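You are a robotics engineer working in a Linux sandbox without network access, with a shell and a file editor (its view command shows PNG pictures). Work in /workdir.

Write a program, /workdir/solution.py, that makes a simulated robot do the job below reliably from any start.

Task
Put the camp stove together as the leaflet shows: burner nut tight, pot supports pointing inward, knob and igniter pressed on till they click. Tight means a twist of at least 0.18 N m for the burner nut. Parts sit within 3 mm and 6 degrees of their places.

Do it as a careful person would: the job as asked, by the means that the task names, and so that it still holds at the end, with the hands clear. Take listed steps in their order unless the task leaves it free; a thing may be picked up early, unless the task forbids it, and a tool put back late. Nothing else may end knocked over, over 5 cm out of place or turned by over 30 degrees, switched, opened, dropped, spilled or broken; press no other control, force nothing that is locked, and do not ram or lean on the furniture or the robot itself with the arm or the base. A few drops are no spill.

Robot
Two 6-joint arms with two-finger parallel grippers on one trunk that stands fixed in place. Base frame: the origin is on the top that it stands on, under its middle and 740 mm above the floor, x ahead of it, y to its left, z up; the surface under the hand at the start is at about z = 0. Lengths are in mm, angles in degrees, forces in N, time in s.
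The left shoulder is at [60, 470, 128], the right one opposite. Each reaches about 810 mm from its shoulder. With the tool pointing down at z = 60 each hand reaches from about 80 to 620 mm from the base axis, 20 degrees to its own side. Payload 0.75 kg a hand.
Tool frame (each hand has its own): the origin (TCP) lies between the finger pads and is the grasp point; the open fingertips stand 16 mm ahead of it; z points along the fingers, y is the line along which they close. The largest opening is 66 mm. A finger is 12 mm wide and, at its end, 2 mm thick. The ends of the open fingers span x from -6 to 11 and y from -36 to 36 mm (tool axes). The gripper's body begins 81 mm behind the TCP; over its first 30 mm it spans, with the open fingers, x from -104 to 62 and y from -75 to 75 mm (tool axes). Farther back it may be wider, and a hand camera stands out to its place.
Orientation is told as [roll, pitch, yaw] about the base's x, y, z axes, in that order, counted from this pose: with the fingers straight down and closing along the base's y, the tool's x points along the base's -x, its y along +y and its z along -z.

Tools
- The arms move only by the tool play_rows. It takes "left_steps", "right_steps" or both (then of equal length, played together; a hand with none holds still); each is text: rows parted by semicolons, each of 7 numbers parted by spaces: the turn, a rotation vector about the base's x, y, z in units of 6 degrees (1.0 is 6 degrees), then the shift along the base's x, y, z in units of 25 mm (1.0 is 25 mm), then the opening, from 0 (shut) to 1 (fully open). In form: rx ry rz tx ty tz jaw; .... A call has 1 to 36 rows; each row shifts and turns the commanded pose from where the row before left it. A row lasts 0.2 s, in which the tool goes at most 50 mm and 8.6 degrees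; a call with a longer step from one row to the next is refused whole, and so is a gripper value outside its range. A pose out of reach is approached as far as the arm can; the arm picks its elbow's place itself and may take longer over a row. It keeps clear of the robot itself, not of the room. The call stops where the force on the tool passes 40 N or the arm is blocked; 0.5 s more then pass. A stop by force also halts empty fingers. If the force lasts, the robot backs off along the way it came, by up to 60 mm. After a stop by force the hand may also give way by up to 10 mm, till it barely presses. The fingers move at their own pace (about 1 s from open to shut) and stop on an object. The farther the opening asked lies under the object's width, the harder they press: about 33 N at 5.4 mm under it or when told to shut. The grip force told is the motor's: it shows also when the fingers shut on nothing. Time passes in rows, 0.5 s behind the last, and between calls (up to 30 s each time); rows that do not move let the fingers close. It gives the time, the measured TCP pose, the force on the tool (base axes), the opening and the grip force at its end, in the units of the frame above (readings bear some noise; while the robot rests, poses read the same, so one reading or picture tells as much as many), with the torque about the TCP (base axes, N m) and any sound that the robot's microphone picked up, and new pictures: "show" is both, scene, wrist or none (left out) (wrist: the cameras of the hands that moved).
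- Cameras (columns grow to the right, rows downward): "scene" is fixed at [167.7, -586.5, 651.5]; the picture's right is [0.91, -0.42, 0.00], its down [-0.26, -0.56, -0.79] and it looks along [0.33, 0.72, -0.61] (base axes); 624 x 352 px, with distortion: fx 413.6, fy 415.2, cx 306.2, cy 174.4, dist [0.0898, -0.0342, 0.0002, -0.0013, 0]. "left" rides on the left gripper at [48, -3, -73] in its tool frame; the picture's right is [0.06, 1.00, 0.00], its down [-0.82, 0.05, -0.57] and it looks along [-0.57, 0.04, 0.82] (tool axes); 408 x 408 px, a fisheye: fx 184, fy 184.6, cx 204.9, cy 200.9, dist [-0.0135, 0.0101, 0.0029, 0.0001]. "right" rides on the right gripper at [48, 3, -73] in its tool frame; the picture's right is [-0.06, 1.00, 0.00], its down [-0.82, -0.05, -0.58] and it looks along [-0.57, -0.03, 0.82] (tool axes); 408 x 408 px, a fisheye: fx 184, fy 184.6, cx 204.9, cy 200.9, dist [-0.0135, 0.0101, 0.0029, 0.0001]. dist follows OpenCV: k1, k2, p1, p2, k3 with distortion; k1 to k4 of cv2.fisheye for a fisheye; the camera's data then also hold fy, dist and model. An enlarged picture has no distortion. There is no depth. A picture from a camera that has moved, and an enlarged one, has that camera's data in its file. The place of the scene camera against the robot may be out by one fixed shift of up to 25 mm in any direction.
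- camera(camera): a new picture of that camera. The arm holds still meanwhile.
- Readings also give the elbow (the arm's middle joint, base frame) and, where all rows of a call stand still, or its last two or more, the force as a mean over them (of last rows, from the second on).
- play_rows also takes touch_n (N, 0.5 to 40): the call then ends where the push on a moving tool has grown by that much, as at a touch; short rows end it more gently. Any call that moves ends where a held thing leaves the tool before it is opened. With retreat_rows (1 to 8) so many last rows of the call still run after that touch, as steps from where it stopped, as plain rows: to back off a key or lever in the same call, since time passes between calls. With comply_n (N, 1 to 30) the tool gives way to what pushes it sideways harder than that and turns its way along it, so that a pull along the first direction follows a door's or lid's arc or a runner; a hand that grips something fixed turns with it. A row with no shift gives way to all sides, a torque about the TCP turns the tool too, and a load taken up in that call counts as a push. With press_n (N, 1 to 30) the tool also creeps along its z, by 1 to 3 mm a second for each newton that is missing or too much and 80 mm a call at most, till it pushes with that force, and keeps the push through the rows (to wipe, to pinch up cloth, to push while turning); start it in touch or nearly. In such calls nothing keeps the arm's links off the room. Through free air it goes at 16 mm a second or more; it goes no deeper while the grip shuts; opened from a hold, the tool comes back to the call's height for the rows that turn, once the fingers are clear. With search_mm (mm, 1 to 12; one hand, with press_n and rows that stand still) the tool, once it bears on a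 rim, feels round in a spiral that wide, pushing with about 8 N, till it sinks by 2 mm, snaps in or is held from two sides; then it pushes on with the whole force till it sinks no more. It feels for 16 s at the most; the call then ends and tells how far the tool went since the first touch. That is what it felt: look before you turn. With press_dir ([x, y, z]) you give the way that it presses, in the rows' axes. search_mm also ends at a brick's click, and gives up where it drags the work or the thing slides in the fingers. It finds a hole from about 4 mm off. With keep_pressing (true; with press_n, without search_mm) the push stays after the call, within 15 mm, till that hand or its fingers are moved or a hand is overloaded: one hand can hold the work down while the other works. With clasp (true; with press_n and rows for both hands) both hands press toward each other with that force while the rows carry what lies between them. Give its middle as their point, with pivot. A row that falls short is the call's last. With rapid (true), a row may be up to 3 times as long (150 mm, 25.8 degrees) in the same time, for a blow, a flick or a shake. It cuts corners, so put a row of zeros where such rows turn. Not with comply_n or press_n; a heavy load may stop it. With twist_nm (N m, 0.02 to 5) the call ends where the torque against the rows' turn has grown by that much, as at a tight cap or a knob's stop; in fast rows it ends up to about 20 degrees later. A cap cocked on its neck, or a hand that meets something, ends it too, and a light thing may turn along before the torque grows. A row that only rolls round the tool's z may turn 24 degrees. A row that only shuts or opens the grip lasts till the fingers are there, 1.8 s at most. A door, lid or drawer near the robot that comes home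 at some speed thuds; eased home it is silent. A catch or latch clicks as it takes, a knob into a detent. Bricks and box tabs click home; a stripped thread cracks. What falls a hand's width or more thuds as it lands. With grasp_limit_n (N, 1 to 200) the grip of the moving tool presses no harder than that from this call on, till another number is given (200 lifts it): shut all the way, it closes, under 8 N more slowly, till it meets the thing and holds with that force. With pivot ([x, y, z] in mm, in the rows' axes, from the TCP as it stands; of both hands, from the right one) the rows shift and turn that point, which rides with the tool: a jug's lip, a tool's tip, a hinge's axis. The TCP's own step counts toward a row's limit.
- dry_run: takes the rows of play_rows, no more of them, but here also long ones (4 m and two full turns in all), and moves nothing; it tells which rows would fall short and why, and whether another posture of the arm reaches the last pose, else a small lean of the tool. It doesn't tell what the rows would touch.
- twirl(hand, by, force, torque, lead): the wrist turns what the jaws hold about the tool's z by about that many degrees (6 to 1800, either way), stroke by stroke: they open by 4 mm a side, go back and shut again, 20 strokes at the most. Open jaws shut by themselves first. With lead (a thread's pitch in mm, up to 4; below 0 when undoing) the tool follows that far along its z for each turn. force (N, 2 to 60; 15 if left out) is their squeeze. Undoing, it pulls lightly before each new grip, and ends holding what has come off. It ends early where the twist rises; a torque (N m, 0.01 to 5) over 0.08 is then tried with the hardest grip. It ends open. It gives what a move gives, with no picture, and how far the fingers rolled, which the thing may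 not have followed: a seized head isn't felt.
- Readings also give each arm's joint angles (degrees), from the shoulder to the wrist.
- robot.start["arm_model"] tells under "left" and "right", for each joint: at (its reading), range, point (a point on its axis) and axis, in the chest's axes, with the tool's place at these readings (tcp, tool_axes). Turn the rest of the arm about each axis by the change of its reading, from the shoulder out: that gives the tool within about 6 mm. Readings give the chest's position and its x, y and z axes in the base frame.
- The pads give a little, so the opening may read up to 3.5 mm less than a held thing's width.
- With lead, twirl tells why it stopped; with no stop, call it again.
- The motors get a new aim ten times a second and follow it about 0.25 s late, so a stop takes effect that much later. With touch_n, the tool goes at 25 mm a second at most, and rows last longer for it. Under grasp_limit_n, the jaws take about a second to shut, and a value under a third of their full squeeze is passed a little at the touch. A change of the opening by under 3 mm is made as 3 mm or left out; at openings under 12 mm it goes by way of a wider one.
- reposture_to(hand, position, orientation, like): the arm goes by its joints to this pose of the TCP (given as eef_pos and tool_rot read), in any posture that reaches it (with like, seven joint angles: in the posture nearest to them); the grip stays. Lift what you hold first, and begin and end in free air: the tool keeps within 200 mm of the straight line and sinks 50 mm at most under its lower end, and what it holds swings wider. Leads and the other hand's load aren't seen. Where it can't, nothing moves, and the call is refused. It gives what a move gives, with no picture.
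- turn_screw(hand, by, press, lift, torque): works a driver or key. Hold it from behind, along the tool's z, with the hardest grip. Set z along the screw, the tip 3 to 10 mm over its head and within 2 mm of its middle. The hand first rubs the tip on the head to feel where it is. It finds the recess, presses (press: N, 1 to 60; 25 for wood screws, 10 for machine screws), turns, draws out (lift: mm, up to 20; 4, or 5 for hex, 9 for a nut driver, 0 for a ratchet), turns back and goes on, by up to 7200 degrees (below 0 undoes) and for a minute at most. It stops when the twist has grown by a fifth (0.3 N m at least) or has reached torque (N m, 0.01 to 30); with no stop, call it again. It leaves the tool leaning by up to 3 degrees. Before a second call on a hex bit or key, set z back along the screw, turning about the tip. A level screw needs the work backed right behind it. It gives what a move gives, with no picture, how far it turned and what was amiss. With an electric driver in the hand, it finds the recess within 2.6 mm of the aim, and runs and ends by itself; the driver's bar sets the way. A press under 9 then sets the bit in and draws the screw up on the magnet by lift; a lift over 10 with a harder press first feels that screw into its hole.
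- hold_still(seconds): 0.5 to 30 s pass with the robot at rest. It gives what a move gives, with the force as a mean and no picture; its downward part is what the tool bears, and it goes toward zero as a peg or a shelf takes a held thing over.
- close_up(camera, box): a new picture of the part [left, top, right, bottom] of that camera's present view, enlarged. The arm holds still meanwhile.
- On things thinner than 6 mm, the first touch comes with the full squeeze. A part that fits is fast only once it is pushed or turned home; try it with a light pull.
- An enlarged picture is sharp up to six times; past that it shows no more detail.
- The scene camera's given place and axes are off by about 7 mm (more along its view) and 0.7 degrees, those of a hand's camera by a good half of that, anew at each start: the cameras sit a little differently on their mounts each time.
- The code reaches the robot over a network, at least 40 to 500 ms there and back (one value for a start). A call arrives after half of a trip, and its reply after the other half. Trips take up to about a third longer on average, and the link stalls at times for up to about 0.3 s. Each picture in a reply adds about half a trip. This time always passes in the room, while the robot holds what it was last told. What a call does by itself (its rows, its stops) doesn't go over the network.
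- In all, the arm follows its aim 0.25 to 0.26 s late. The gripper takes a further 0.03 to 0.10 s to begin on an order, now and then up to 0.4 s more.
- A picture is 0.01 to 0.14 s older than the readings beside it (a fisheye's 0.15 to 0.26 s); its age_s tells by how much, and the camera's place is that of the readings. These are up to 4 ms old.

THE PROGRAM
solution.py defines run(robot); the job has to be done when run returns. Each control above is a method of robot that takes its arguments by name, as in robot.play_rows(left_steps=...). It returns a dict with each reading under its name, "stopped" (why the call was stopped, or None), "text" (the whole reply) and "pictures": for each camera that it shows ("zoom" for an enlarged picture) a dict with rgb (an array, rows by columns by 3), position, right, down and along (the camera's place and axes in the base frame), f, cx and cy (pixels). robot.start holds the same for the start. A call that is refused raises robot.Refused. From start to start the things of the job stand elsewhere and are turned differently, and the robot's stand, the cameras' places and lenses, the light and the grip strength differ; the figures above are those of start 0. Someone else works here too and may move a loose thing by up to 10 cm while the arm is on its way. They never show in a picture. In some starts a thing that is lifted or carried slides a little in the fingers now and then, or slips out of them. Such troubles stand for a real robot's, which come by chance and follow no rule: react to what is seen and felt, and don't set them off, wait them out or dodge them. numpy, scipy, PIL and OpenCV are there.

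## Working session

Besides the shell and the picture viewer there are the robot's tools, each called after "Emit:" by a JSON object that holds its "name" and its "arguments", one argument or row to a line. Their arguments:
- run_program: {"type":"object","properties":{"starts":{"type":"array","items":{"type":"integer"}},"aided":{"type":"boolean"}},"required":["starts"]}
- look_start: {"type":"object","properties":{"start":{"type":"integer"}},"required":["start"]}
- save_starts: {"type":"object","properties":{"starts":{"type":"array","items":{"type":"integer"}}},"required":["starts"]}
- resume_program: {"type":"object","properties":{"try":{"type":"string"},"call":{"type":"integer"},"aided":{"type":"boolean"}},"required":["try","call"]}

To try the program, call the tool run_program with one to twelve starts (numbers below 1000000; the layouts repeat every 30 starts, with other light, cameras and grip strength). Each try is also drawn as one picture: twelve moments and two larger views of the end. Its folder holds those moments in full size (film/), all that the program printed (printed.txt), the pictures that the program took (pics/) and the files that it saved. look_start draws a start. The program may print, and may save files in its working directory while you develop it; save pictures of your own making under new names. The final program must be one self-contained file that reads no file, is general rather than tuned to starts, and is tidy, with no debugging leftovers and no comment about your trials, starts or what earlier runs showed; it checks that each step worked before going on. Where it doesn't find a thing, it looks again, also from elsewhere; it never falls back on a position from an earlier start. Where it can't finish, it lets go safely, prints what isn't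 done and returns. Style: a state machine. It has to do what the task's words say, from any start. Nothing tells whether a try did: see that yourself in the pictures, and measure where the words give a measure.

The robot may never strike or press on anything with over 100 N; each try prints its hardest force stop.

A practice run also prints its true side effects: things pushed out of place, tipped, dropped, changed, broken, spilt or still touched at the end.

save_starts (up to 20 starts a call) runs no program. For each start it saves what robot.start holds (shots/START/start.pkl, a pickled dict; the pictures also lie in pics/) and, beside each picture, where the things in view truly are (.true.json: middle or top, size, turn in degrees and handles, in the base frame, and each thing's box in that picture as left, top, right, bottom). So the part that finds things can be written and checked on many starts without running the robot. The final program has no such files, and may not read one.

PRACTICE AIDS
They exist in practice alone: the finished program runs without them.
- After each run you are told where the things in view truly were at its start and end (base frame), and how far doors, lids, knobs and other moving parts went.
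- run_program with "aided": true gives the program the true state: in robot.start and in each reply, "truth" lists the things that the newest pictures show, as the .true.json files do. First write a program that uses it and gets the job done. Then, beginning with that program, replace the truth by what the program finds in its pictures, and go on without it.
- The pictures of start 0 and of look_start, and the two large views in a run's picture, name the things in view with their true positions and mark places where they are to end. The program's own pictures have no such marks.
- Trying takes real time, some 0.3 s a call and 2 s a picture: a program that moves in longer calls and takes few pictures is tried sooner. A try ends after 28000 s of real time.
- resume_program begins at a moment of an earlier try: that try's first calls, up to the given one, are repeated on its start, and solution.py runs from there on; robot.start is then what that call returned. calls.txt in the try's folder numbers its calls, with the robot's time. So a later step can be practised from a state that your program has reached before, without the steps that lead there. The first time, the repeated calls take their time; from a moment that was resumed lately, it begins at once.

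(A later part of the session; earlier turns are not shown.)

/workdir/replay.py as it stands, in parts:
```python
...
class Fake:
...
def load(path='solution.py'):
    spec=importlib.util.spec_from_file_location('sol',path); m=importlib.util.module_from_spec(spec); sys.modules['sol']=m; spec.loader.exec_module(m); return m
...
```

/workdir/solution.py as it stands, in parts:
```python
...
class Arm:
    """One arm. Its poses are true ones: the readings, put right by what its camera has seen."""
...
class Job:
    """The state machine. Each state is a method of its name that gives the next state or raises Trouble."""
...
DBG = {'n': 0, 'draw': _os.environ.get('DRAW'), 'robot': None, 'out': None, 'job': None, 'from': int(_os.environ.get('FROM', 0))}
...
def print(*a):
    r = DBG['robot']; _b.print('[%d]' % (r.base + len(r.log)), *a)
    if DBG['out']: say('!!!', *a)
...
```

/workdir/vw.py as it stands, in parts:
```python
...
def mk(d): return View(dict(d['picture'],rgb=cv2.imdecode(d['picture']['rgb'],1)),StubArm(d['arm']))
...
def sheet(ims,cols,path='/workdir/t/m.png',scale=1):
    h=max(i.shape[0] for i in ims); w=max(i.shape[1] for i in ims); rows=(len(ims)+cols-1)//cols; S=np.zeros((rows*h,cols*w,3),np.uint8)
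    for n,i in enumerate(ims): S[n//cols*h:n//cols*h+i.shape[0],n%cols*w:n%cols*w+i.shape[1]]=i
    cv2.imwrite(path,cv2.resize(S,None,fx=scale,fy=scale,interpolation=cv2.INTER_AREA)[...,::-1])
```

```bash
cd /workdir; ls runs | tail -12; cut -c1-170 runs/024_start65/say.txt | grep -v "cal \|see stove" | head -120
```

```text
023_start42
023_start43
024_start30
024_start32
024_start34
024_start36
024_start37
024_start44
024_start61
024_start65
024_start72
024_start73
[0 0s] PREPARE
[3 6s]     see fingers 0.99 74 at [269.5 427.1 219.5] off [ 0.1 -0.1 -0.1  4.  -3.3 -2.5]
[4 6s]     see fingers 0.99 74 at [ 274.5 -428.8  215.8] off [ 0.1  0.  -0.2  0.6  0.6 -2.2]
[4 6s] SURVEY
[8 14s]     seek GREEN 0.28 [ 365.9 -152.1] 180
[10 16s]     seek GREEN 0.66 [ 458.  -104.5] -140
[20 34s]     seek GREEN 0.86 [440.3 -66.8] -80
[21 34s]   missing ['wooden block', 'air collar', 'wind guard', 'burner head', 'flame disc', 'burner nut', 'igniter', 'gas knob'] leaflet None
[21 34s] CALIBRATE
[24 43s]     seek GREEN 0.9 [439.  -93.7] -85
[36 77s]     seek GREEN 0.8 [436.5 -95. ] -90
[45 101s] SURVEY
[47 107s]     seek GREY 0.3 [ 352.3 -104.6] 0
[48 107s]     see pot support 0.07 7 at [ 405.  -135.9   11.5] off [-0.1  0.7  1.5  8.7  1.2  5.5]
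[48 107s]     seek BRASS 1.0 [426.3  21.4] 0
[49 107s]     see air collar 0.45 46 at [427.   23.4   1.6] off [0.  0.2 0.  0.7 2.  1.6]
[49 107s]     see burner nut 0.87 85 at [434.4  27.9  -3.3] off [ 0.1 -0.5 -0.   8.   6.5 -3.3]
[49 107s]     seek BRASS 0.92 [ 352.3 -232.6] 0
[50 107s]     see air collar 0.92 65 at [ 354.9 -235.    -1.5] off [-0.1  0.1  0.   2.6 -2.4 -1.5]
[50 107s]     see burner nut 0.59 38 at [ 358.6 -238.9   -4.2] off [ 0.5  0.7 -0.   6.3 -6.3 -4.2]
[50 107s]     seek GREY 0.3 [324.3 -94.6] 0
[50 107s]     seek COPPER 0.3 [ 100.3 -386.6] 0
[50 107s]     seek DARK 0.87 [242.3   9.4] 0
[51 107s]     see flame disc 0.86 106 at [243.2  12.6  -2.7] off [ 0.1  0.4 -0.   0.9  3.2 -2.7]
[51 107s]     seek DARK 0.63 [ 420.3 -230.6] -150
[52 107s]     see igniter 0.81 139 at [ 439.8 -223.7    8.7] off [ 4.6  0.1  0.   1.3  3.7 -3.8]
[52 107s]     see igniter 0.24 51 at [ 439.6 -220.5    6.6] off [16.2  0.2  0.   3.4 15.9  1.7]
[52 107s]     see igniter 0.31 44 at [ 408.4 -215.7    4.2] off [-10.4   0.2  -0.    5.8  -2.9  -2.4]
[52 107s]     see igniter 0.34 49 at [ 402.9 -224.5   12.5] off [-12.8  -1.4  -0.   -2.5   1.4  -1.9]
[52 107s]     see igniter 0.42 64 at [ 407.2 -235.8   11. ] off [10.1  0.4 -0.  -1.   2.1  2.5]
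[52 107s]     see igniter 0.25 42 at [ 415.3 -246.2   13.5] off [13.1  0.1 -0.  -3.5  0.9  0.1]
[52 107s]     see igniter 0.26 43 at [ 420.8 -247.7   17.1] off [ 5.7 -0.  -0.  -7.1  8.2  1.4]
[52 107s]     see igniter 0.38 61 at [ 439.8 -225.8    9.2] off [-15.3   0.6   0.    0.8  -9.6  -1.1]
[52 107s]     seek RED 0.91 [532.3  -8.6] 0
[53 107s]     see gas knob 0.84 103 at [543.2  -4.2  -1.4] off [ 0.1 -0.1  0.  10.9  4.4 -1.4]
[55 115s]     seek GREY 0.3 [ 363.6 -106.3] 0
[56 115s]     see pot support 0.05 5 at [ 402.7 -137.4    3.8] off [-0.  -0.2 -2.5 -4.8  1.4 -2.2]
[56 115s]     seek GREY 0.3 [ 325.6 -102.3] 0
[56 115s]     seek COPPER 0.82 [377.6  97.7] 0
[57 115s]     see burner head 0.78 98 at [381.6 105.8  -1.5] off [ 0.1  0.  -0.   4.1  8.  -1.5]
[59 118s]     seek GREY 0.29 [ 380.3 -110.9] 170
[59 118s]     seek GREY 0.3 [ 348.3 -122.9] 0
[61 122s]     seek GREY 0.27 [ 390.6 -344.4] 90
[61 122s]     seek GREY 0.3 [ 408.6 -152.4] 0
[63 125s]     seek GREY 0.28 [ 347.3 -149.4] 175
[63 125s]     seek GREY 0.3 [325.3 -79.4] 0
[65 127s]     seek GREY 0.3 [  99.5 -428.8] 95
[66 127s]     see pot support 0.04 5 at [ 123. -374.    6.] off [-0.2  0.3 -0.4  8.6  4.3  0. ]
[66 127s]     seek GREY 0.3 [  31.5 -404.8] 0
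[69 135s]     seek GREY 0.52 [533.8  25. ] 90
[70 135s]     see pot support 0.28 34 at [501.3  69.5   5.9] off [-0.1  0.6  0.5  0.5 -0.  -0.1]
[70 135s]     seek GREY 0.97 [409.8 197. ] 0
[71 135s]     see wind guard 0.74 141 at [410.9 196.6   0. ] off [ 0.1  0.   0.   1.1 -0.4  0. ]
[73 139s]     seek GREY 0.43 [557.4  24.5] 90
[74 139s]     see pot support 0.28 33 at [524.1  69.6   4.8] off [-0.2  0.4  1.1  1.1  0.8 -1.2]
[76 142s]     seek GREY 0.39 [592.1  44.8] 5
[77 142s]     see pot support 0.32 37 at [538.9  77.    2.1] off [ 0.4  0.5 -3.3  6.2 -4.2 -3.9]
[79 146s]     seek GREY 0.42 [477.5 530.2] 0
[80 146s]     see pot support 0.25 32 at [438.4 500.   14.5] off [ 0.   0.1 -0.3 -4.9 -2.3  8.5]
[82 150s]     seek GREY 0.3 [335.  569.8] 0
[83 150s]     see pot support 0.21 25 at [287.9 532.6   6.2] off [-0.1 -2.3 -0.7  3.1  4.7  0.2]
[85 153s]     seek GREY 0.3 [190.4 581.8] 0
[86 153s]     see pot support 0.05 5 at [150.5 554.2  11.2] off [ 0.3 -0.6  3.2 -4.1 -4.9  5.2]
[86 153s]   missing ['wooden block', 'igniter'] leaflet [ 392. -234.    0.]
[86 153s] SURVEY
[89 160s]     seek DARK 0.3 [ 311.4 -147.2] 0
[91 164s]     seek GREY 0.3 [339.8 -90.5] 0
[92 164s]     see pot support 0.10 10 at [375.9 -60.5   0.7] off [ 0.2 -0.4  4.3 -7.9 -2.5 -5.3]
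[92 164s]     seek DARK 0.3 [ 303.8 -114.5] 0
[94 168s]     seek GREY 0.3 [374.  -84.3] 155
[94 168s]     seek DARK 0.3 [ 312.  -118.3] 0
[96 170s]     seek GREY 0.3 [354.6 -80.9] 0
[97 170s]     see pot support 0.06 7 at [390.4 -56.3   3.7] off [ 0.4 -0.4  4.7 -8.2 -7.9 -2.3]
[97 170s]     seek DARK 0.3 [ 312.6 -122.9] 0
[99 175s]     seek GREY 0.3 [ 359.4 -149.8] 0
[100 175s]     see pot support 0.17 17 at [ 405.8 -188.6    4. ] off [ 0.2  0.2  6.2  2.4 -6.4 -2. ]
[100 175s]     seek DARK 0.3 [ 311.4 -147.8] 0
[102 179s]     seek DARK 0.3 [309.8 -95.8] 0
[104 182s]     seek GREY 0.3 [  87.3 -399.6] 110
[105 182s]     see pot support 0.18 20 at [ 145.7 -433.9    9.2] off [ 0.7 -0.2  4.3  8.2 10.7  3.2]
[105 182s]     seek DARK 0.3 [ 311.3 -147.6] 0
[108 190s]     seek GREY 0.26 [467.9  30.6] 175
[108 190s]     seek DARK 0.3 [313.9 -75.4] 0
[110 193s]     seek GREY 0.56 [585.9  30.3] 5
[111 193s]     see pot support 0.59 67 at [623.4  60.7  13.3] off [ 1.9  0.1 -2.7 -4.  -5.4  7.3]
[111 193s]     seek DARK 0.72 [601.9  36.3] 60
[112 193s]     see igniter 0.25 40 at [586.8  36.9   6.8] off [-14.    0.1   0.    3.2  13.5   9.5]
[112 193s]     see igniter 0.23 39 at [609.8  16.    8.4] off [-12.4   0.   -0.    1.6  -2.4  -5.1]
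[112 193s]     see igniter 0.24 40 at [608.6  37.3  12.9] off [ 2.7 -1.   0.  -2.9 -4.3 11.3]
[112 193s]     see igniter 0.24 39 at [621.8  58.3   9.3] off [ -7.6  -0.4   0.    0.7 -16.2  -8.4]
[112 193s]     see igniter 0.28 46 at [611.   59.5   7.3] off [12.   0.3  0.   2.7 -3.8 -8.1]
[112 193s]     see igniter 0.21 35 at [610.7  63.   11.6] off [ 7.  -0.  -0.  -1.6 15.3 -7.1]
[112 193s]     see igniter 0.21 29 at [582.   59.2   9.5] off [ -3.5  -0.   -0.    0.5   9.9 -12.2]
[112 193s]     see igniter 0.22 30 at [582.7  42.3  10. ] off [-9.6 -0.4 -0.  -0.  10.8 -0.5]
[114 199s]     seek GREY 0.55 [556.7  25.1] 5
[115 199s]     see pot support 0.40 45 at [599.8  58.6  18.2] off [ 1.6 -0.2 -2.1  1.8 -2.9 12.2]
[115 199s]     seek DARK 0.71 [596.7  15.1] 90
[116 199s]     see igniter 0.20 36 at [595.5  -6.9   9.2] off [-1.7 -0.2  0.   0.8  1.3 -5.6]
[116 199s]     see igniter 0.24 39 at [612.6 -18.8   3.8] off [ 11.2  -0.1   0.    6.2  12.8 -18.8]
[116 199s]     see igniter 0.20 29 at [605.5   5.8   7.6] off [-15.7  -0.3  -0.    2.4   9.3   7.7]
[116 199s]     see igniter 0.26 44 at [612.4  30.9   6.2] off [-5.3 -0.3  0.   3.8 -0.1 -5.7]
[116 199s]     see igniter 0.24 38 at [595.2  28.5   8. ] off [-5.2  0.2  0.   2.  -1.6  3.1]
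[116 199s]     see igniter 0.26 39 at [582.7  14.6  12.3] off [ 14.3  -0.7  -0.   -2.3 -10.3   6.9]
[116 199s]     see igniter 0.21 27 at [588.    2.1  11.8] off [  3.7  -0.1  -0.   -1.8 -13.    7.7]
[116 199s]     see igniter 0.26 39 at [585.4   1.9  10.3] off [-12.9   0.5   0.   -0.3  -1.4  -0.9]
[118 205s]     seek DARK 0.3 [373.5 107.9] 0
[120 208s]     seek DARK 0.32 [632.3  51.6] 120
[122 211s]     seek GREY 0.3 [ 92.4 403.1] 55
[123 211s]     see pot support 0.01 0 at [ 97.4 350.6   6. ] off [-0.  -0.1  0.  -3.8  1.7 -0. ]
[123 211s]     seek DARK 0.3 [366.4 109.1] 0
[123 211s]   missing ['wooden block', 'igniter'] leaflet [ 392. -234.    0.]
[123 211s] !!! Traceback (most recent call last):
  File "solution.py", line 2175, in run
    try: _run(rec)
         ~~~~^^^^^
  File "solution.py", line 2045, in run
    Job(robot).run()
    ~~~~~~~~~~~~~~^^
  File "solution.py", line 1654, in run
    state = getattr(self, state.name.lower())()
```

```bash
cd /workdir; cut -c1-230 runs/024_start72/say.txt | awk -F'[][ ]' '$2>=220 && $2<=275'; grep -n "passed\|force" runs/024_start72/say.txt | cut -c1-300; echo; cut -c1-230 runs/024_start34/say.txt | awk -F'[][ ]' '$2>=225 && $2<=250'
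```

```text
[220 394s]    press 3 [-0.2 -0.3 -0.   0.7  0.5 -0.4] F [ 4.  -5.   7.6] tw -0.050 w 45.0
[221 394s]     see flame disc 0.89 69 at [425.8 -64.1  66.7] off [-0.1  0.5  0.  -0.1 -0.   0. ]
[224 400s] CHECK
[226 402s]     see stove base 0.96 211 at [425.9 -64.1   1.4] off [-0.1 -0.1 -0.  -0.1  0.2  1.4]
[227 402s]     see flame disc 0.86 90 at [426.  -64.8  66.6] off [-0.3 -0.4  0.   0.1  0.6 -0.8]
[227 402s] PLAN LIFT burner nut seat left t30 [479. 306.  20.] q[115. -40.  27.  67.] c0.5 -> left t30 [424. -62.  95.] q[54.  2. 52. -6.] c0.3
[227 402s] GRIP
[229 408s]     see burner nut 0.89 85 at [478.9 298.   -0.8] off [ 0.   0.1 -0.  -1.3 -5.8 -0.8]
[231 411s]     see burner nut 0.92 88 at [479.  299.2   1. ] off [-0.   0.2  0.   0.2  1.2  1. ]
[232 414s]    settle [-0.6 -0.5 -0.6]
[233 415s]    jaw 0 F [-2.2  1.5  4.5] tw 0.007 w 24.3
[233 415s] LIFT
[234 415s]       truth burner nut [483.0, 295.0, 8.0] 129.0 4
[235 418s]       truth burner nut [483.0, 304.0, 6.0] 126.0 0
[235 419s]    <play_rows> stopped in row 1 (left hand): the held thing left the tool; the commanded pose is now the measured one stopped in row 1 (left hand): the held thing left the tool; the commanded pose is now the measured on
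[235 419s] !!! lift: the left arm was held up (stopped in row 1 (left hand): the held thing left the tool; the commanded pose is now the measured one)
[235 419s] RECOVER
[239 428s] SURVEY
[241 431s]     seek BRASS 0.98 [474.  310.6] 0
[242 431s]     see burner nut 0.88 84 at [479.1 309.4  -3.3] off [-0.1  0.1  0.   5.1 -1.2 -3.3]
[242 431s]   missing [] leaflet [634.  76.   0.]
[242 431s] PLAN LIFT burner nut seat left t30 [478. 311.  20.] q[116. -40.  27.  68.] c0.5 -> left t30 [425. -62.  95.] q[ 51. -12.  55.  22.] c0.7
[242 431s] GRIP
[244 436s]     see burner nut 0.91 87 at [477.6 308.6  -0.9] off [-0.1  0.2  0.  -1.6 -0.8 -0.9]
[246 439s]     see burner nut 0.94 89 at [477.8 309.5   0.5] off [-0.1  0.2  0.   0.2  0.9  0.5]
[248 443s]    settle [ 0.2  0.5 -0.1]
[249 445s]    jaw 0 F [ 3.4 -1.2  0.5] tw -0.018 w 23.9
[249 445s] LIFT
[250 447s]    <play_rows> stopped in row 8 (left hand): the held thing left the tool; the commanded pose is now the measured one stopped in row 8 (left hand): the held thing left the tool; the commanded pose is now the measured on
[250 447s] !!! lift: the left arm was held up (stopped in row 8 (left hand): the held thing left the tool; the commanded pose is now the measured one)
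[250 447s] RECOVER
[254 457s] SURVEY
[256 460s]     seek BRASS 0.96 [472.9 309.2] 0
[257 460s]     see burner nut 0.90 87 at [476.3 308.7  -3. ] off [-0.4  0.2  0.   3.4 -0.6 -3. ]
[257 460s]   missing [] leaflet [634.  76.   0.]
[257 460s] PLAN LIFT burner nut seat left t30 [475. 311.  20.] q[116. -40.  27.  68.] c0.5 -> left t30 [424. -63.  95.] q[ 49.  16.  58. -34.] c0.9
[257 460s] GRIP
[259 466s]     see burner nut 0.89 84 at [475.  308.4  -1. ] off [-0.   0.1 -0.  -1.3 -0.2 -1. ]
[261 469s]     see burner nut 0.92 88 at [475.4 308.8   0.8] off [-0.1  0.1  0.   0.4  0.3  0.8]
[263 472s]    settle [-0.3  0.8 -0.6]
[264 474s]    jaw 0 F [ 3.9 -0.5 -0.1] tw 0.012 w 23.9
[264 474s] LIFT
[265 474s]       truth burner nut [477.0, 305.0, 28.0] 129.0 0
[266 476s]       truth burner nut [478.0, 305.0, 126.0] 129.0 0
[267 479s]     see burner nut 0.97 64 at [473.4 309.8 120.7] off [-0.2 -0.1 -0.   0.5  0.5  0.7]
[267 479s] APPROACH
[268 479s]       truth burner nut [420.0, -72.0, 122.0] 146.0 0
[269 483s]     see stove base 0.96 214 at [426.  -64.1   1. ] off [-0.2 -0.2 -0.  -0.1 -0.   1. ]
[270 483s]     see burner nut 0.97 63 at [421.7 -66.9 116.3] off [ 0.   0.1 -0.   0.   0.  -0.1]
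[271 483s]       truth burner nut [427.0, -70.0, 110.0] 147.0 0
[271 486s] ALIGN
[272 486s]     see stove base 0.95 194 at [426.  -64.2   1.3] off [-0.1 -0.1 -0.   0.   0.2  1.3]
[273 486s]     see burner nut 0.97 64 at [429.  -64.6 104.1] off [ 0. -0. -0.  0.  0. -0.]
[273 486s] TAP
[274 486s]       truth burner nut [427.0, -68.0, 91.0] 147.0 0
[275 488s]       truth burner nut [423.0, -69.0, 91.0] 147.0 1
624:[593 1097s]    <play_rows> stopped in row 6 (left hand): the force on the tool passed its limit at 40 N (the readings are from after the stop); the commanded pose is now the measured one heard: snap | stopped in row 6 (left hand): the force on the tool passed its limit at 40 N (the readings are 

[225 387s]     see flame disc 0.84 85 at [166.6  51.4  65.9] off [ 0.8  0.1 -0.  -0.3 -0.6 -0.5]
[225 387s] PLAN LIFT burner nut seat left t0 [613. 334.  18.] q[47.  2. 80. 93.] c0.4 -> left t0 [167.  49.  93.] q[91.  2. 70.  5.] c0.3
[225 387s] GRIP
[227 395s]     see burner nut 0.83 78 at [613.5 336.9   0.8] off [ 0.1  0.1 -0.  -0.5 -0.3  0.8]
[229 398s]     see burner nut 0.79 74 at [613.4 336.5  -1.3] off [ 0.2  0.1 -0.  -0.1 -0.3 -1.3]
[232 403s]    settle [-0.3  1.   0.6]
[233 404s]    jaw 0 F [-10.3   3.   -0.2] tw 0.011 w 24.8
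[233 404s] LIFT
[234 404s]       truth burner nut [616.0, 341.0, 29.0] 19.0 0
[235 407s]       truth burner nut [614.0, 341.0, 6.0] 20.0 0
[235 409s]    <play_rows> stopped in row 7 (left hand): the held thing left the tool; the commanded pose is now the measured one stopped in row 7 (left hand): the held thing left the tool; the commanded pose is now the measured on
[235 409s] !!! lift: the left arm was held up (stopped in row 7 (left hand): the held thing left the tool; the commanded pose is now the measured one)
[235 409s] RECOVER
[239 415s] SURVEY
[241 420s]     seek BRASS 0.88 [603.4 338.7] 0
[242 420s]     see burner nut 0.88 85 at [612.4 338.6  -1.5] off [ 0.3 -0.3 -0.   9.  -0.1 -1.5]
[242 420s]   missing [] leaflet [612.  60.   0.]
[242 420s] PLAN LIFT burner nut seat left t0 [613. 335.  18.] q[47.  2. 80. 63.] c0.3 -> left t0 [169.  50.  93.] q[ 91.   2.  70. -45.] c0.3
[242 420s] GRIP
[244 426s]     see burner nut 0.77 72 at [611.3 338.8   1.4] off [ 0.2  0.   0.  -1.1  0.2  1.4]
[246 429s]     see burner nut 0.82 76 at [611.4 338.   -1.2] off [ 0.1 -0.1  0.   0.1 -0.8 -1.2]
[248 433s]    settle [-0.7  0.5 -1.2]
[249 435s]    jaw 0 F [ 8.4 -2.   0. ] tw -0.040 w 24.5
[249 435s] LIFT
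[250 435s]       truth burner nut [614.0, 341.0, 28.0] 20.0 0
```

```bash
cd /workdir; cat mont.py; cat off.py; cat replay.py; cat collect.py; cat vw.py; ls runs/024_start65 runs/024_start65/pics | head -60
```

```text
import sys
from PIL import Image, ImageDraw
def mont(files,out,cols=2,scale=1.0,label=True):
    ims=[Image.open(f).convert('RGB') for f in files]
    ims=[i.resize((int(i.width*scale),int(i.height*scale)),Image.LANCZOS) for i in ims]
    w=max(i.width for i in ims);h=max(i.height for i in ims)
    rows=(len(ims)+cols-1)//cols
    M=Image.new('RGB',(w*cols,h*rows))
    for k,i in enumerate(ims):
        if label: ImageDraw.Draw(i).text((2,2),files[k].split('/')[-1],fill=(255,255,0))
        M.paste(i,((k%cols)*w,(k//cols)*h))
    M.save(out)
if __name__=='__main__':
    mont(sys.argv[4:],sys.argv[1],int(sys.argv[2]),float(sys.argv[3]))
# offline job from a snapshot: from off import *; job=load_job('013_start6',514)
import pickle,glob,numpy as np,time
exec(''.join(open(f).read() for f in sorted(glob.glob('/workdir/src/*.py'))).replace('from dataclasses import','from dataclasses import',1)); exec(open('/workdir/dev/snapshot.py').read())
np.set_printoptions(precision=1,suppress=True,linewidth=220)
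class _R:
    class Refused(Exception): pass
def load_job(run,call):
    d=pickle.load(open('/workdir/runs/%s/log.pkl'%run,'rb')); r=_R(); r.start=d['start']; job=Job(r)
    for n,k,q in d['log'][:call-d.get('base',0)]:
        if not isinstance(q,tuple): job.link.readings.update(q)
    put_snapshot(job,pickle.load(open('/workdir/runs/%s/snaps.pkl'%run,'rb'))[call]); return job
def show(st): return '%s t%d %s q%s c%.1f %s' % (st.arm.side, st.grip.tilt, origin(st.tool).round(), st.arm.joints_for(st.tool).round(), st.cost, st.in_way.shape.name if st.in_way else '') if st else '-'
import sys,os,pickle,cv2,importlib.util,shutil
# replay.py RUNDIR [own] : replays the recorded replies through solution.py (own: the run's own copy); overlays go to t/dbg
class End(BaseException): pass
class Fake:
    class Refused(Exception): pass
    def __init__(s,run):
        d=pickle.load(open(run+'/log.pkl','rb')); s.start=d['start']; s.log=d['log']; s.i=0
    def __getattr__(s,name):
        def f(**k):
            if s.i>=len(s.log) or s.log[s.i][0]!=name: raise End('%d: wanted %s'%(s.i,name))
            r=s.log[s.i][2]; s.i+=1
            if isinstance(r,tuple): raise s.Refused(r[1])
            r=dict(r); r['pictures']={c:dict(p,rgb=cv2.imdecode(p['rgb'],1)) for c,p in r['pictures'].items()}; return r
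        return f
def load(path='solution.py'):
    spec=importlib.util.spec_from_file_location('sol',path); m=importlib.util.module_from_spec(spec); sys.modules['sol']=m; spec.loader.exec_module(m); return m
if __name__=='__main__':
    os.environ['REPLAY']='1'; os.environ['DRAW']='t/dbg'; shutil.rmtree('t/dbg',ignore_errors=True)
    m=load(sys.argv[1]+'/solution.py' if len(sys.argv)>2 else 'solution.py')
    try: m.run(Fake(sys.argv[1]))
    except End as e: print('END',e)
# collect.py RUN : replays a run with its own solution and stores each match call (view + expected) in RUN/views.pkl
import sys,os,pickle,cv2,numpy as np
from replay import *
os.environ['REPLAY']='1'
run=sys.argv[1]; m=load(run+'/solution.py'); m.DBG['out']=open('/dev/null','w'); out=[]
f=m.View.match
def g(self,expected,edges_from,reach,doubt,turns=((0,0,0),),blockers=None):
    r=f(self,expected,edges_from,reach,doubt,turns,blockers); a=self.arm; rec=m.DBG['robot']
    out.append(dict(call=rec.base+len(rec.log),name=getattr(getattr(edges_from,'__self__',None),'name','fingers'),caller=sys._getframe(1).f_code.co_name,
        picture=dict(self.picture,rgb=cv2.imencode('.png',self.picture['rgb'])[1]),arm={k:np.array(getattr(a,k)) for k in ('shoulder','told_mount','mount','offsets','wood','width')},side=a.side,
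        expected=expected,reach=reach,doubt=doubt,turns=turns,blockers=None if blockers is None else [(s.low,s.high,s.round,s.pose) for s in blockers],pose=r.pose,share=r.share,found=r.found))
    return r
m.View.match=g
try: m.run(Fake(run))
except End as e: print('END',e)
pickle.dump(out,open(run+'/views.pkl','wb')); print(len(out))
# from vw import * : offline views
from off import *
class StubArm:
    def __init__(s,d): s.__dict__.update(d); s.width=float(s.width); s.wood=s.wood.astype(np.float32)
    def pose_at(s,q): return forward(s.shoulder,q+s.offsets)
def views(run): return pickle.load(open('/workdir/runs/%s/views.pkl'%run,'rb'))
def mk(d): return View(dict(d['picture'],rgb=cv2.imdecode(d['picture']['rgb'],1)),StubArm(d['arm']))
def blk(d): return None if d['blockers'] is None else [Solid(*s) for s in d['blockers']]
def draw(v,shape,poses,blockers=None,text='',k=2):
    im=cv2.resize(v.picture['rgb'],None,fx=k,fy=k,interpolation=cv2.INTER_CUBIC)
    for pose,col in zip(poses,((255,0,255),(0,0,255),(0,255,0))):
        e=shape.edges(v.eye_in(pose))
        if blockers is not None: e=e[v.shows(pose,e[:,:3],blockers)]
        for u in v.pixels(pose,e[:,:3]):
            if np.abs(u).max()<3000: cv2.circle(im,tuple(int(round(x)) for x in (u+.5)*k-.5),2 if col[0] else 1,col,-1)
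    cv2.putText(im,text,(8,36),0,1.0,(255,255,0),2); return im
def sheet(ims,cols,path='/workdir/t/m.png',scale=1):
    h=max(i.shape[0] for i in ims); w=max(i.shape[1] for i in ims); rows=(len(ims)+cols-1)//cols; S=np.zeros((rows*h,cols*w,3),np.uint8)
    for n,i in enumerate(ims): S[n//cols*h:n//cols*h+i.shape[0],n%cols*w:n%cols*w+i.shape[1]]=i
    cv2.imwrite(path,cv2.resize(S,None,fx=scale,fy=scale,interpolation=cv2.INTER_AREA)[...,::-1])
runs/024_start65:
calls.txt
film
film.png
log.pkl
pics
printed.txt
say.txt
snaps.pkl
solution.py

runs/024_start65/pics:
000_left.json
000_left.png
000_right.json
000_right.png
000_scene.json
000_scene.png
004_zoom.json
004_zoom.png
005_zoom.json
005_zoom.png
007_left.json
007_left.png
010_left.json
010_left.png
012_left.json
012_left.png
013_zoom.json
013_zoom.png
016_left.json
016_left.png
018_left.json
018_left.png
021_left.json
021_left.png
025_right.json
025_right.png
026_zoom.json
026_zoom.png
030_left.json
030_left.png
031_zoom.json
031_zoom.png
034_zoom.json
034_zoom.png
036_zoom.json
036_zoom.png
039_zoom.json
039_zoom.png
042_zoom.json
042_zoom.png
046_right.json
046_right.png
047_zoom.json
047_zoom.png
050_zoom.json
050_zoom.png
052_zoom.json
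052_zoom.png
```

```bash
cd /workdir; ls runs/024_start65/pics/*_right.png | head -12; python3 mont.py t/m.png 3 1.15 $(ls runs/024_start65/pics/*_right.png | sed -n 4,9p)
```

```text
runs/024_start65/pics/000_right.png
runs/024_start65/pics/025_right.png
runs/024_start65/pics/046_right.png
runs/024_start65/pics/061_right.png
runs/024_start65/pics/070_right.png
runs/024_start65/pics/074_right.png
runs/024_start65/pics/077_right.png
runs/024_start65/pics/079_right.png
runs/024_start65/pics/081_right.png
runs/024_start65/pics/109_right.png
runs/024_start65/pics/112_right.png
runs/024_start65/pics/115_right.png
```

View /workdir/t/m.png

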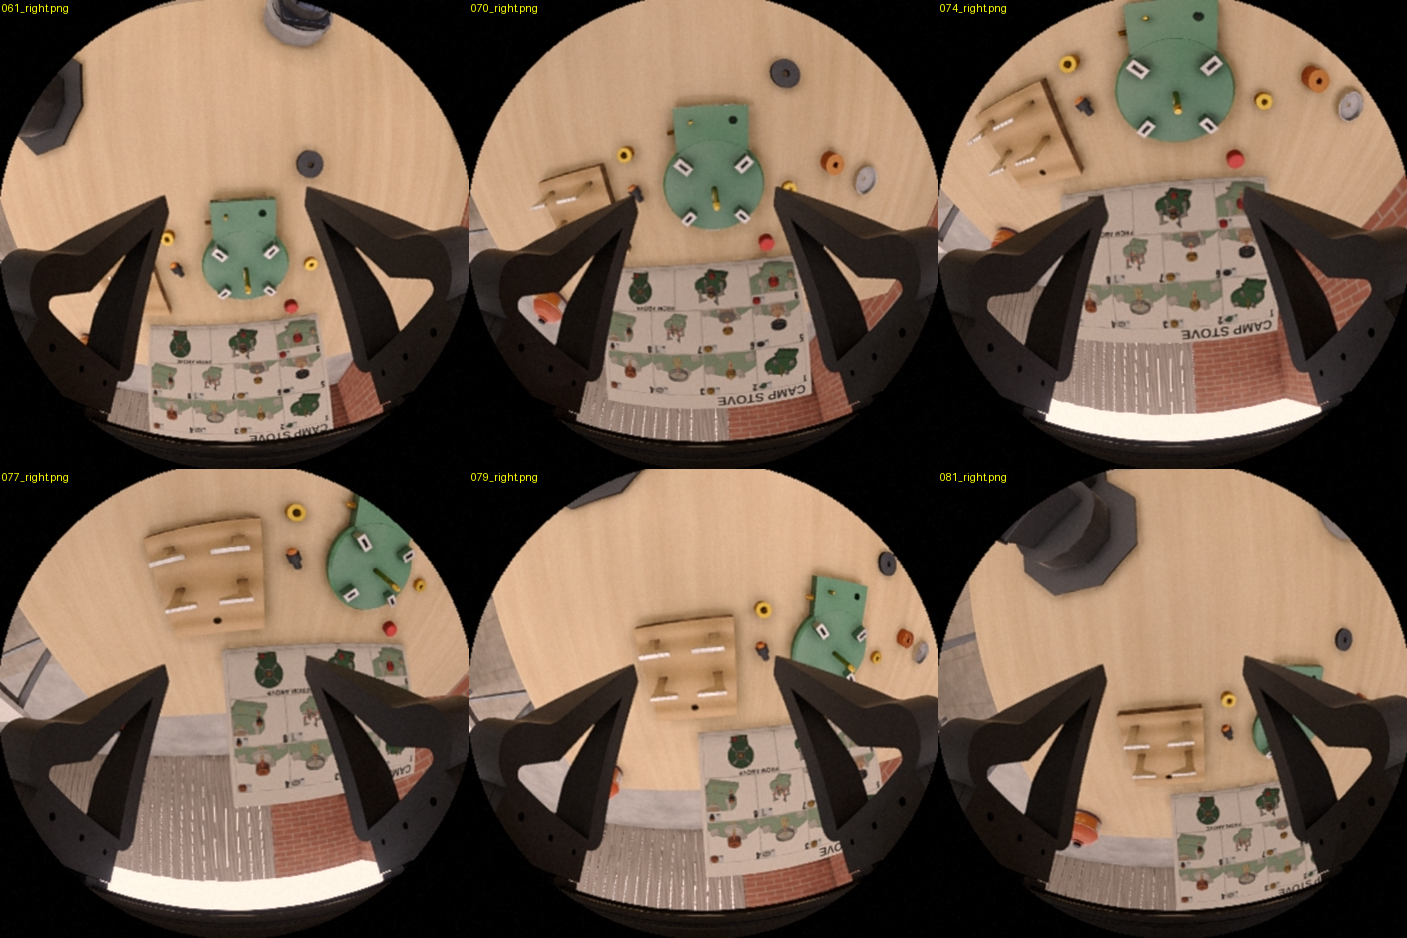

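```bash
cd /workdir; cat > wide.py <<'EOF'
# wide.py RUN... : replays each run with its own solution and stores the wide views seen after calibration, with the truth, in RUN/wide.pkl
import sys,os,pickle,cv2,numpy as np
from replay import *
os.environ['REPLAY']='1'
class Stop(BaseException): pass
for run in sys.argv[1:]:
    m=load(run+'/solution.py'); m.DBG['out']=open('/dev/null','w'); out=[]
    f=m.Arm.look
    def g(a,f=f,m=m,out=out):
        v=f(a); rec=m.DBG['robot']; job=m.DBG['job']
        out.append(dict(call=rec.base+len(rec.log),picture=dict(v.picture,rgb=cv2.imencode('.png',v.picture['rgb'])[1]),side=a.side,calibrated=job.calibrated,
            arm={k:np.array(getattr(a,k)) for k in ('shoulder','told_mount','mount','offsets','wood','width')},stove=job.scene.stove.place,truth=dict(rec.truth)))
        return v
    m.Arm.look=g
    def stop(self): raise Stop()
    m.Job.grip=stop
    try: m.run(Fake(run))
    except (End,Stop,ValueError) as e: pass
    pickle.dump(out,open(run+'/wide.pkl','wb')); print(run,len(out),sum(d['calibrated'] for d in out))
EOF
python3 wide.py runs/024_start65 2>&1 | tail -2
cat > t/l1.py <<'EOF'
from vw import *
W=[d for d in pickle.load(open('runs/024_start65/wide.pkl','rb')) if d['calibrated'] and d['side']=='right']
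pal=np.array([(200,170,120),(30,30,30),(255,255,255),(255,255,0),(255,120,0),(255,0,0),(0,200,0),(0,0,120)],np.uint8)
ims=[]
for d in W[3:6]:
    v=mk(d); print(d['call'],v.arm.wood); ims+=[v.picture['rgb']]
for d in W[3:6]: ims+=[pal[mk(d).labels]]
sheet(ims,3,scale=1.15)
v=mk(W[4]); c=v.colour; print(c[158:166,70*2:70*2+20:3].round(2).transpose(2,0,1))
EOF
python3 - < t/l1.py
```

```text
cpu 53 s, 123 calls
runs/024_start65 34 25
61 [171.4 148.7 134.6]
63 [187.8 164.7 146.2]
65 [167.3 145.8 129. ]
[[[1.1 1.  1.  1.  0.9 0.9 0.9]
  [1.1 1.1 1.1 1.  0.9 0.9 0.9]
  [1.1 1.1 1.  1.  0.9 0.9 0.9]
  [1.1 1.1 1.  0.9 0.9 1.  1.1]
  [1.1 1.1 1.  1.1 1.  1.2 1.3]
  [1.1 1.1 1.  1.3 1.3 1.4 1.4]
  [1.1 1.1 1.  1.4 1.3 1.4 1.3]
  [1.1 1.1 1.  1.4 1.3 1.2 1.1]]

 [[0.9 0.9 0.8 0.7 0.7 0.7 0.7]
  [0.9 0.9 0.9 0.8 0.7 0.7 0.7]
  [0.9 0.9 0.9 0.8 0.7 0.7 0.7]
  [0.9 0.9 0.9 0.8 0.7 0.9 1. ]
  [0.9 0.9 0.9 0.9 0.9 1.1 1.2]
  [0.9 0.9 0.9 1.2 1.2 1.3 1.3]
  [0.9 0.9 0.9 1.3 1.2 1.3 1.2]
  [0.9 0.9 0.9 1.2 1.1 1.  0.9]]

 [[0.7 0.6 0.6 0.5 0.5 0.4 0.4]
  [0.7 0.6 0.6 0.5 0.5 0.5 0.4]
  [0.7 0.7 0.6 0.5 0.5 0.5 0.5]
  [0.7 0.7 0.6 0.6 0.5 0.7 0.8]
  [0.7 0.7 0.6 0.7 0.8 1.  1.1]
  [0.7 0.7 0.7 1.1 1.1 1.2 1.1]
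  [0.7 0.7 0.7 1.2 1.1 1.1 1.1]
  [0.7 0.7 0.7 1.1 1.  0.8 0.8]]]
```

View /workdir/t/m.png

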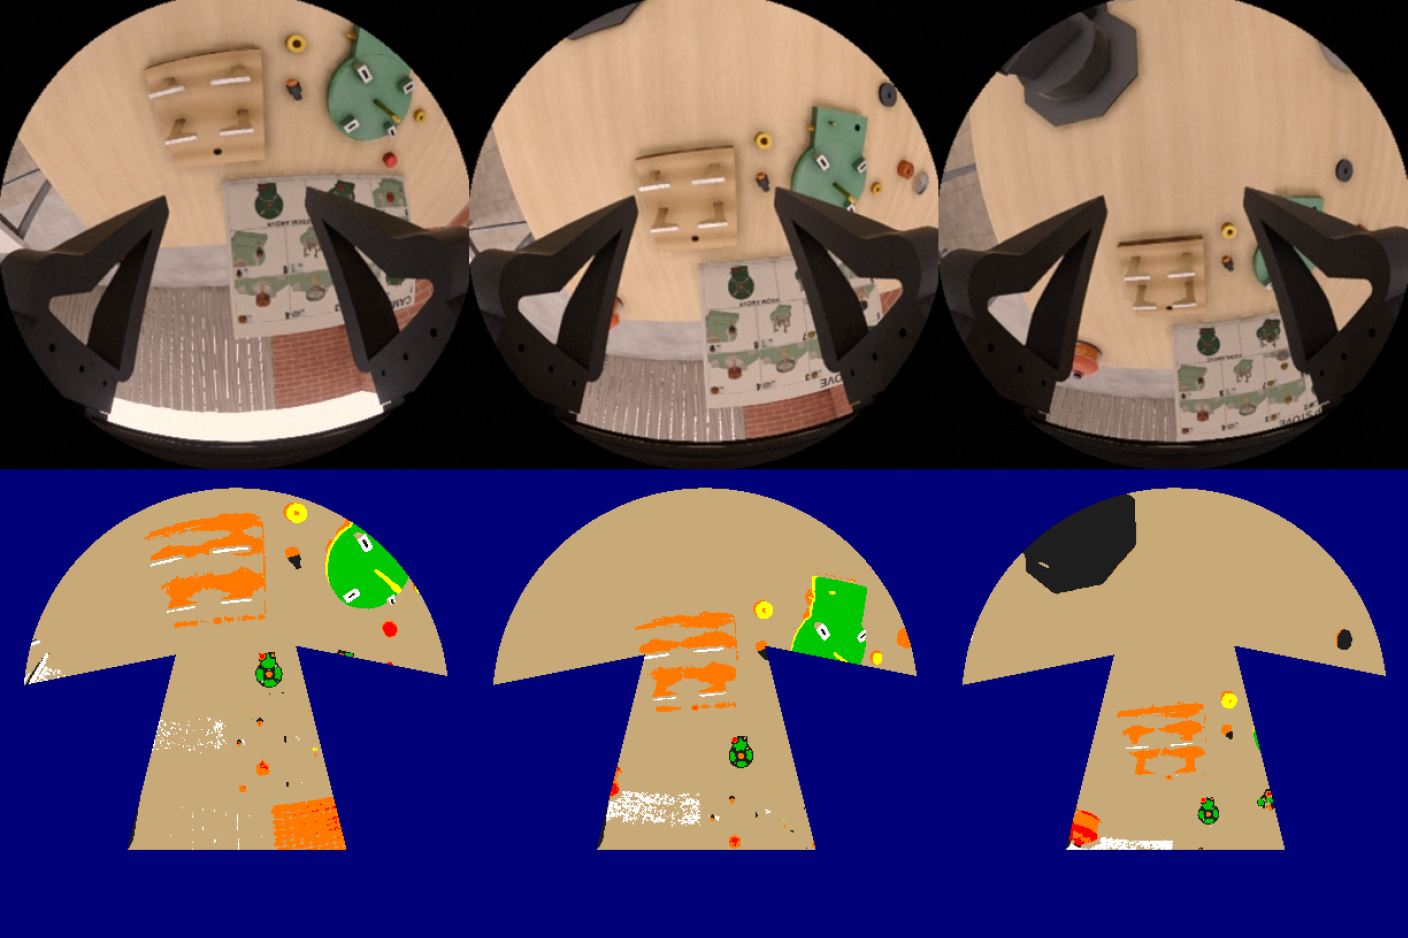

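Emit:
{"name": "save_starts", "arguments": {
  "starts": [30,31,32,33,34,35,36,37,38,39,40,41,42,43,44,60,61,62,63,65]
}}

```text
shots/30: start.pkl, pics/000_scene.true.json, pics/000_right.true.json, pics/000_left.true.json
shots/31: start.pkl, pics/000_scene.true.json, pics/000_right.true.json, pics/000_left.true.json
shots/32: start.pkl, pics/000_scene.true.json, pics/000_right.true.json, pics/000_left.true.json
shots/33: start.pkl, pics/000_scene.true.json, pics/000_right.true.json, pics/000_left.true.json
shots/34: start.pkl, pics/000_scene.true.json, pics/000_right.true.json, pics/000_left.true.json
shots/35: start.pkl, pics/000_scene.true.json, pics/000_right.true.json, pics/000_left.true.json
shots/36: start.pkl, pics/000_scene.true.json, pics/000_right.true.json, pics/000_left.true.json
shots/37: start.pkl, pics/000_scene.true.json, pics/000_right.true.json, pics/000_left.true.json
shots/38: start.pkl, pics/000_scene.true.json, pics/000_right.true.json, pics/000_left.true.json
shots/39: start.pkl, pics/000_scene.true.json, pics/000_right.true.json, pics/000_left.true.json
shots/40: start.pkl, pics/000_scene.true.json, pics/000_right.true.json, pics/000_left.true.json
shots/41: start.pkl, pics/000_scene.true.json, pics/000_right.true.json, pics/000_left.true.json
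shots/42: start.pkl, pics/000_scene.true.json, pics/000_right.true.json, pics/000_left.true.json
shots/43: start.pkl, pics/000_scene.true.json, pics/000_right.true.json, pics/000_left.true.json
shots/44: start.pkl, pics/000_scene.true.json, pics/000_right.true.json, pics/000_left.true.json
shots/60: start.pkl, pics/000_scene.true.json, pics/000_right.true.json, pics/000_left.true.json
shots/61: start.pkl, pics/000_scene.true.json, pics/000_right.true.json, pics/000_left.true.json
shots/62: start.pkl, pics/000_scene.true.json, pics/000_right.true.json, pics/000_left.true.json
shots/63: start.pkl, pics/000_scene.true.json, pics/000_right.true.json, pics/000_left.true.json
shots/65: start.pkl, pics/000_scene.true.json, pics/000_right.true.json, pics/000_left.true.json
```

Emit:
{"name": "save_starts", "arguments": {
  "starts": [90,91,92,93,94,95,96,97,98,99,100,101,102,103,104,120,121,122,123,124]
}}

```text
shots/90: start.pkl, pics/000_scene.true.json, pics/000_right.true.json, pics/000_left.true.json
shots/91: start.pkl, pics/000_scene.true.json, pics/000_right.true.json, pics/000_left.true.json
shots/92: start.pkl, pics/000_scene.true.json, pics/000_right.true.json, pics/000_left.true.json
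shots/93: start.pkl, pics/000_scene.true.json, pics/000_right.true.json, pics/000_left.true.json
shots/94: start.pkl, pics/000_scene.true.json, pics/000_right.true.json, pics/000_left.true.json
shots/95: start.pkl, pics/000_scene.true.json, pics/000_right.true.json, pics/000_left.true.json
shots/96: start.pkl, pics/000_scene.true.json, pics/000_right.true.json, pics/000_left.true.json
shots/97: start.pkl, pics/000_scene.true.json, pics/000_right.true.json, pics/000_left.true.json
shots/98: start.pkl, pics/000_scene.true.json, pics/000_right.true.json, pics/000_left.true.json
shots/99: start.pkl, pics/000_scene.true.json, pics/000_right.true.json, pics/000_left.true.json
shots/100: start.pkl, pics/000_scene.true.json, pics/000_right.true.json, pics/000_left.true.json
shots/101: start.pkl, pics/000_scene.true.json, pics/000_right.true.json, pics/000_left.true.json
shots/102: start.pkl, pics/000_scene.true.json, pics/000_right.true.json, pics/000_left.true.json
shots/103: start.pkl, pics/000_scene.true.json, pics/000_right.true.json, pics/000_left.true.json
shots/104: start.pkl, pics/000_scene.true.json, pics/000_right.true.json, pics/000_left.true.json
shots/120: start.pkl, pics/000_scene.true.json, pics/000_right.true.json, pics/000_left.true.json
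shots/121: start.pkl, pics/000_scene.true.json, pics/000_right.true.json, pics/000_left.true.json
shots/122: start.pkl, pics/000_scene.true.json, pics/000_right.true.json, pics/000_left.true.json
shots/123: start.pkl, pics/000_scene.true.json, pics/000_right.true.json, pics/000_left.true.json
shots/124: start.pkl, pics/000_scene.true.json, pics/000_right.true.json, pics/000_left.true.json
```

```bash
cd /workdir; python3 wide.py runs/023_start{38,39,40,41,42,43} runs/024_start{30,32,34,36,44,37,72,73,61} runs/021_start{31,33,35,37} 2>&1 | grep runs; cut -c1-260 runs/024_start30/say.txt | awk -F'[][ ]' '($2>=360 && $2<=372) || ($2>=508 && $2<=535)'; cut -c1-200 runs/024_start72/say.txt | awk -F'[][ ]' '$2>=585 && $2<=597'
```

```text
runs/023_start38 16 12
runs/023_start39 16 12
runs/023_start40 18 14
runs/023_start41 16 12
runs/023_start42 17 12
runs/023_start43 17 12
runs/024_start30 15 12
runs/024_start32 15 12
runs/024_start34 15 12
runs/024_start36 16 12
runs/024_start44 15 12
runs/024_start37 16 12
runs/024_start72 17 12
runs/024_start73 17 12
runs/024_start61 21 12
runs/021_start31 21 12
runs/021_start33 15 12
runs/021_start35 21 12
runs/021_start37 16 12
[361 667s]     see pot support 0.82 102 at [ 361.5 -242.   121.9] off [-0.1  0.  -0.3 -0.5 -0.2 -0.4]
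[361 667s] APPROACH
[363 671s]     see stove base 0.64 119 at [241.8 -16.    0.4] off [ 0.2 -0.1  0.   1.1  0.9  0.4]
[364 671s]     see pot support 0.84 104 at [197.5 -54.7 120.1] off [ 0.1 -0.   0.1  0.   0.1  0. ]
[365 675s] ALIGN
[366 675s]     see stove base 0.37 36 at [241.6 -16.    0.7] off [ 0.   0.  -0.1  0.  -0.2  0.7]
[366 675s] !!! align: the stove base is not seen where it was
[366 675s] RECOVER
[369 682s] SURVEY
[509 968s] PLAN LIFT igniter seat left t-45 [ 159. -174.   20.] q[ 48.  46.  56. -85.] c0.7 -> left t-45 [285.  89.  36.] q[ 75. -35.  91. -49.] c0.4
[509 968s] GRIP
[512 980s]     see igniter 0.86 139 at [ 182.4 -183.5   10.6] off [ 0.4  0.1  0.  -0.6 -3.2  4. ]
[514 984s]     see igniter 0.86 129 at [ 182.  -183.4   10.8] off [ 0.   0.1 -0.  -0.8  0.1  0.4]
[515 986s]    <play_rows> None left hand out of reach, approached as far as the arm can: row 7 (row 7: the arm would meet the robot's body; short by 3.0 mm and 0.0 degrees)
[515 986s] !!! grip: the left arm was held up (out of reach)
[515 986s] RECOVER
[518 995s] PLAN LIFT igniter seat left t-45 [ 157. -169.   20.] q[ 52.  46.  55. -86.] c1.3 -> left t-45 [285.  89.  36.] q[ 75. -35.  91. -49.] c0.4
[518 995s] GRIP
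[520 997s]     see igniter 0.85 137 at [ 182.6 -183.7   10.8] off [ 0.   0.1  0.  -0.8 -0.  -0.7]
[522 1001s]     see igniter 0.86 130 at [ 182.  -183.2   10.6] off [ 0.   0.1 -0.  -0.6 -0.1  0.8]
[524 1004s]    <play_rows> None left hand out of reach, approached as far as the arm can: row 1 (row 1: the arm would meet the robot's body; short by 3.0 mm and 1.0 degrees)
[524 1004s] !!! grip: the left arm was held up (out of reach)
[524 1004s] RECOVER
[527 1013s] PLAN LIFT igniter seat left t-45 [ 157. -169.   20.] q[ 52.  46.  55. -86.] c2.0 -> left t-45 [285.  89.  36.] q[ 75. -35.  91. -49.] c0.4
[527 1013s] GRIP
[529 1016s]     see igniter 0.88 141 at [ 182.8 -183.6   10.7] off [ 0.   0.2  0.  -0.7 -0.  -0.9]
[531 1019s]     see igniter 0.87 130 at [ 182.  -183.3   10.9] off [-0.   0.1  0.  -0.9  0.1  0.9]
[532 1022s]    settle [0.8 0.2 0.5]
[533 1023s]    jaw 0 F [-0.2  1.3  2.1] tw 0.037 w 18.5
[533 1023s] LIFT
[534 1023s]       truth push igniter [173.0, -176.0, 33.0] -122.0 90
[535 1026s]       truth push igniter [174.0, -177.0, 130.0] -123.0 90
[588 1087s]    settle [ 1.2  0.6 -1.3]
[589 1088s]    jaw 0 F [ 7.5 -7.8 -0.1] tw 0.040 w 18.4
[589 1088s] PRESS
[590 1090s]    press 8 [ -30.6 -103.7   24.3] F [ 0.2  0.7 19.3] tw -0.031 w 18.4
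[591 1093s]    press 14 [ -30.7 -103.8   24.2] F [-3.2  2.9 25. ] tw 0.009 w 18.4
[592 1095s]    press 19 [ -30.7 -103.8   24.1] F [ 6.5 -6.3 33.7] tw 0.018 w 18.4
[593 1097s]    <play_rows> stopped in row 6 (left hand): the force on the tool passed its limit at 40 N (the readings are from after the stop); the commanded pose is now the measured one heard: snap |
[593 1097s]    press 24 [ -30.5 -103.7   24.6] F [-1.7  1.8  1.1] tw 0.025 w 18.4
[596 1102s] CHECK
```

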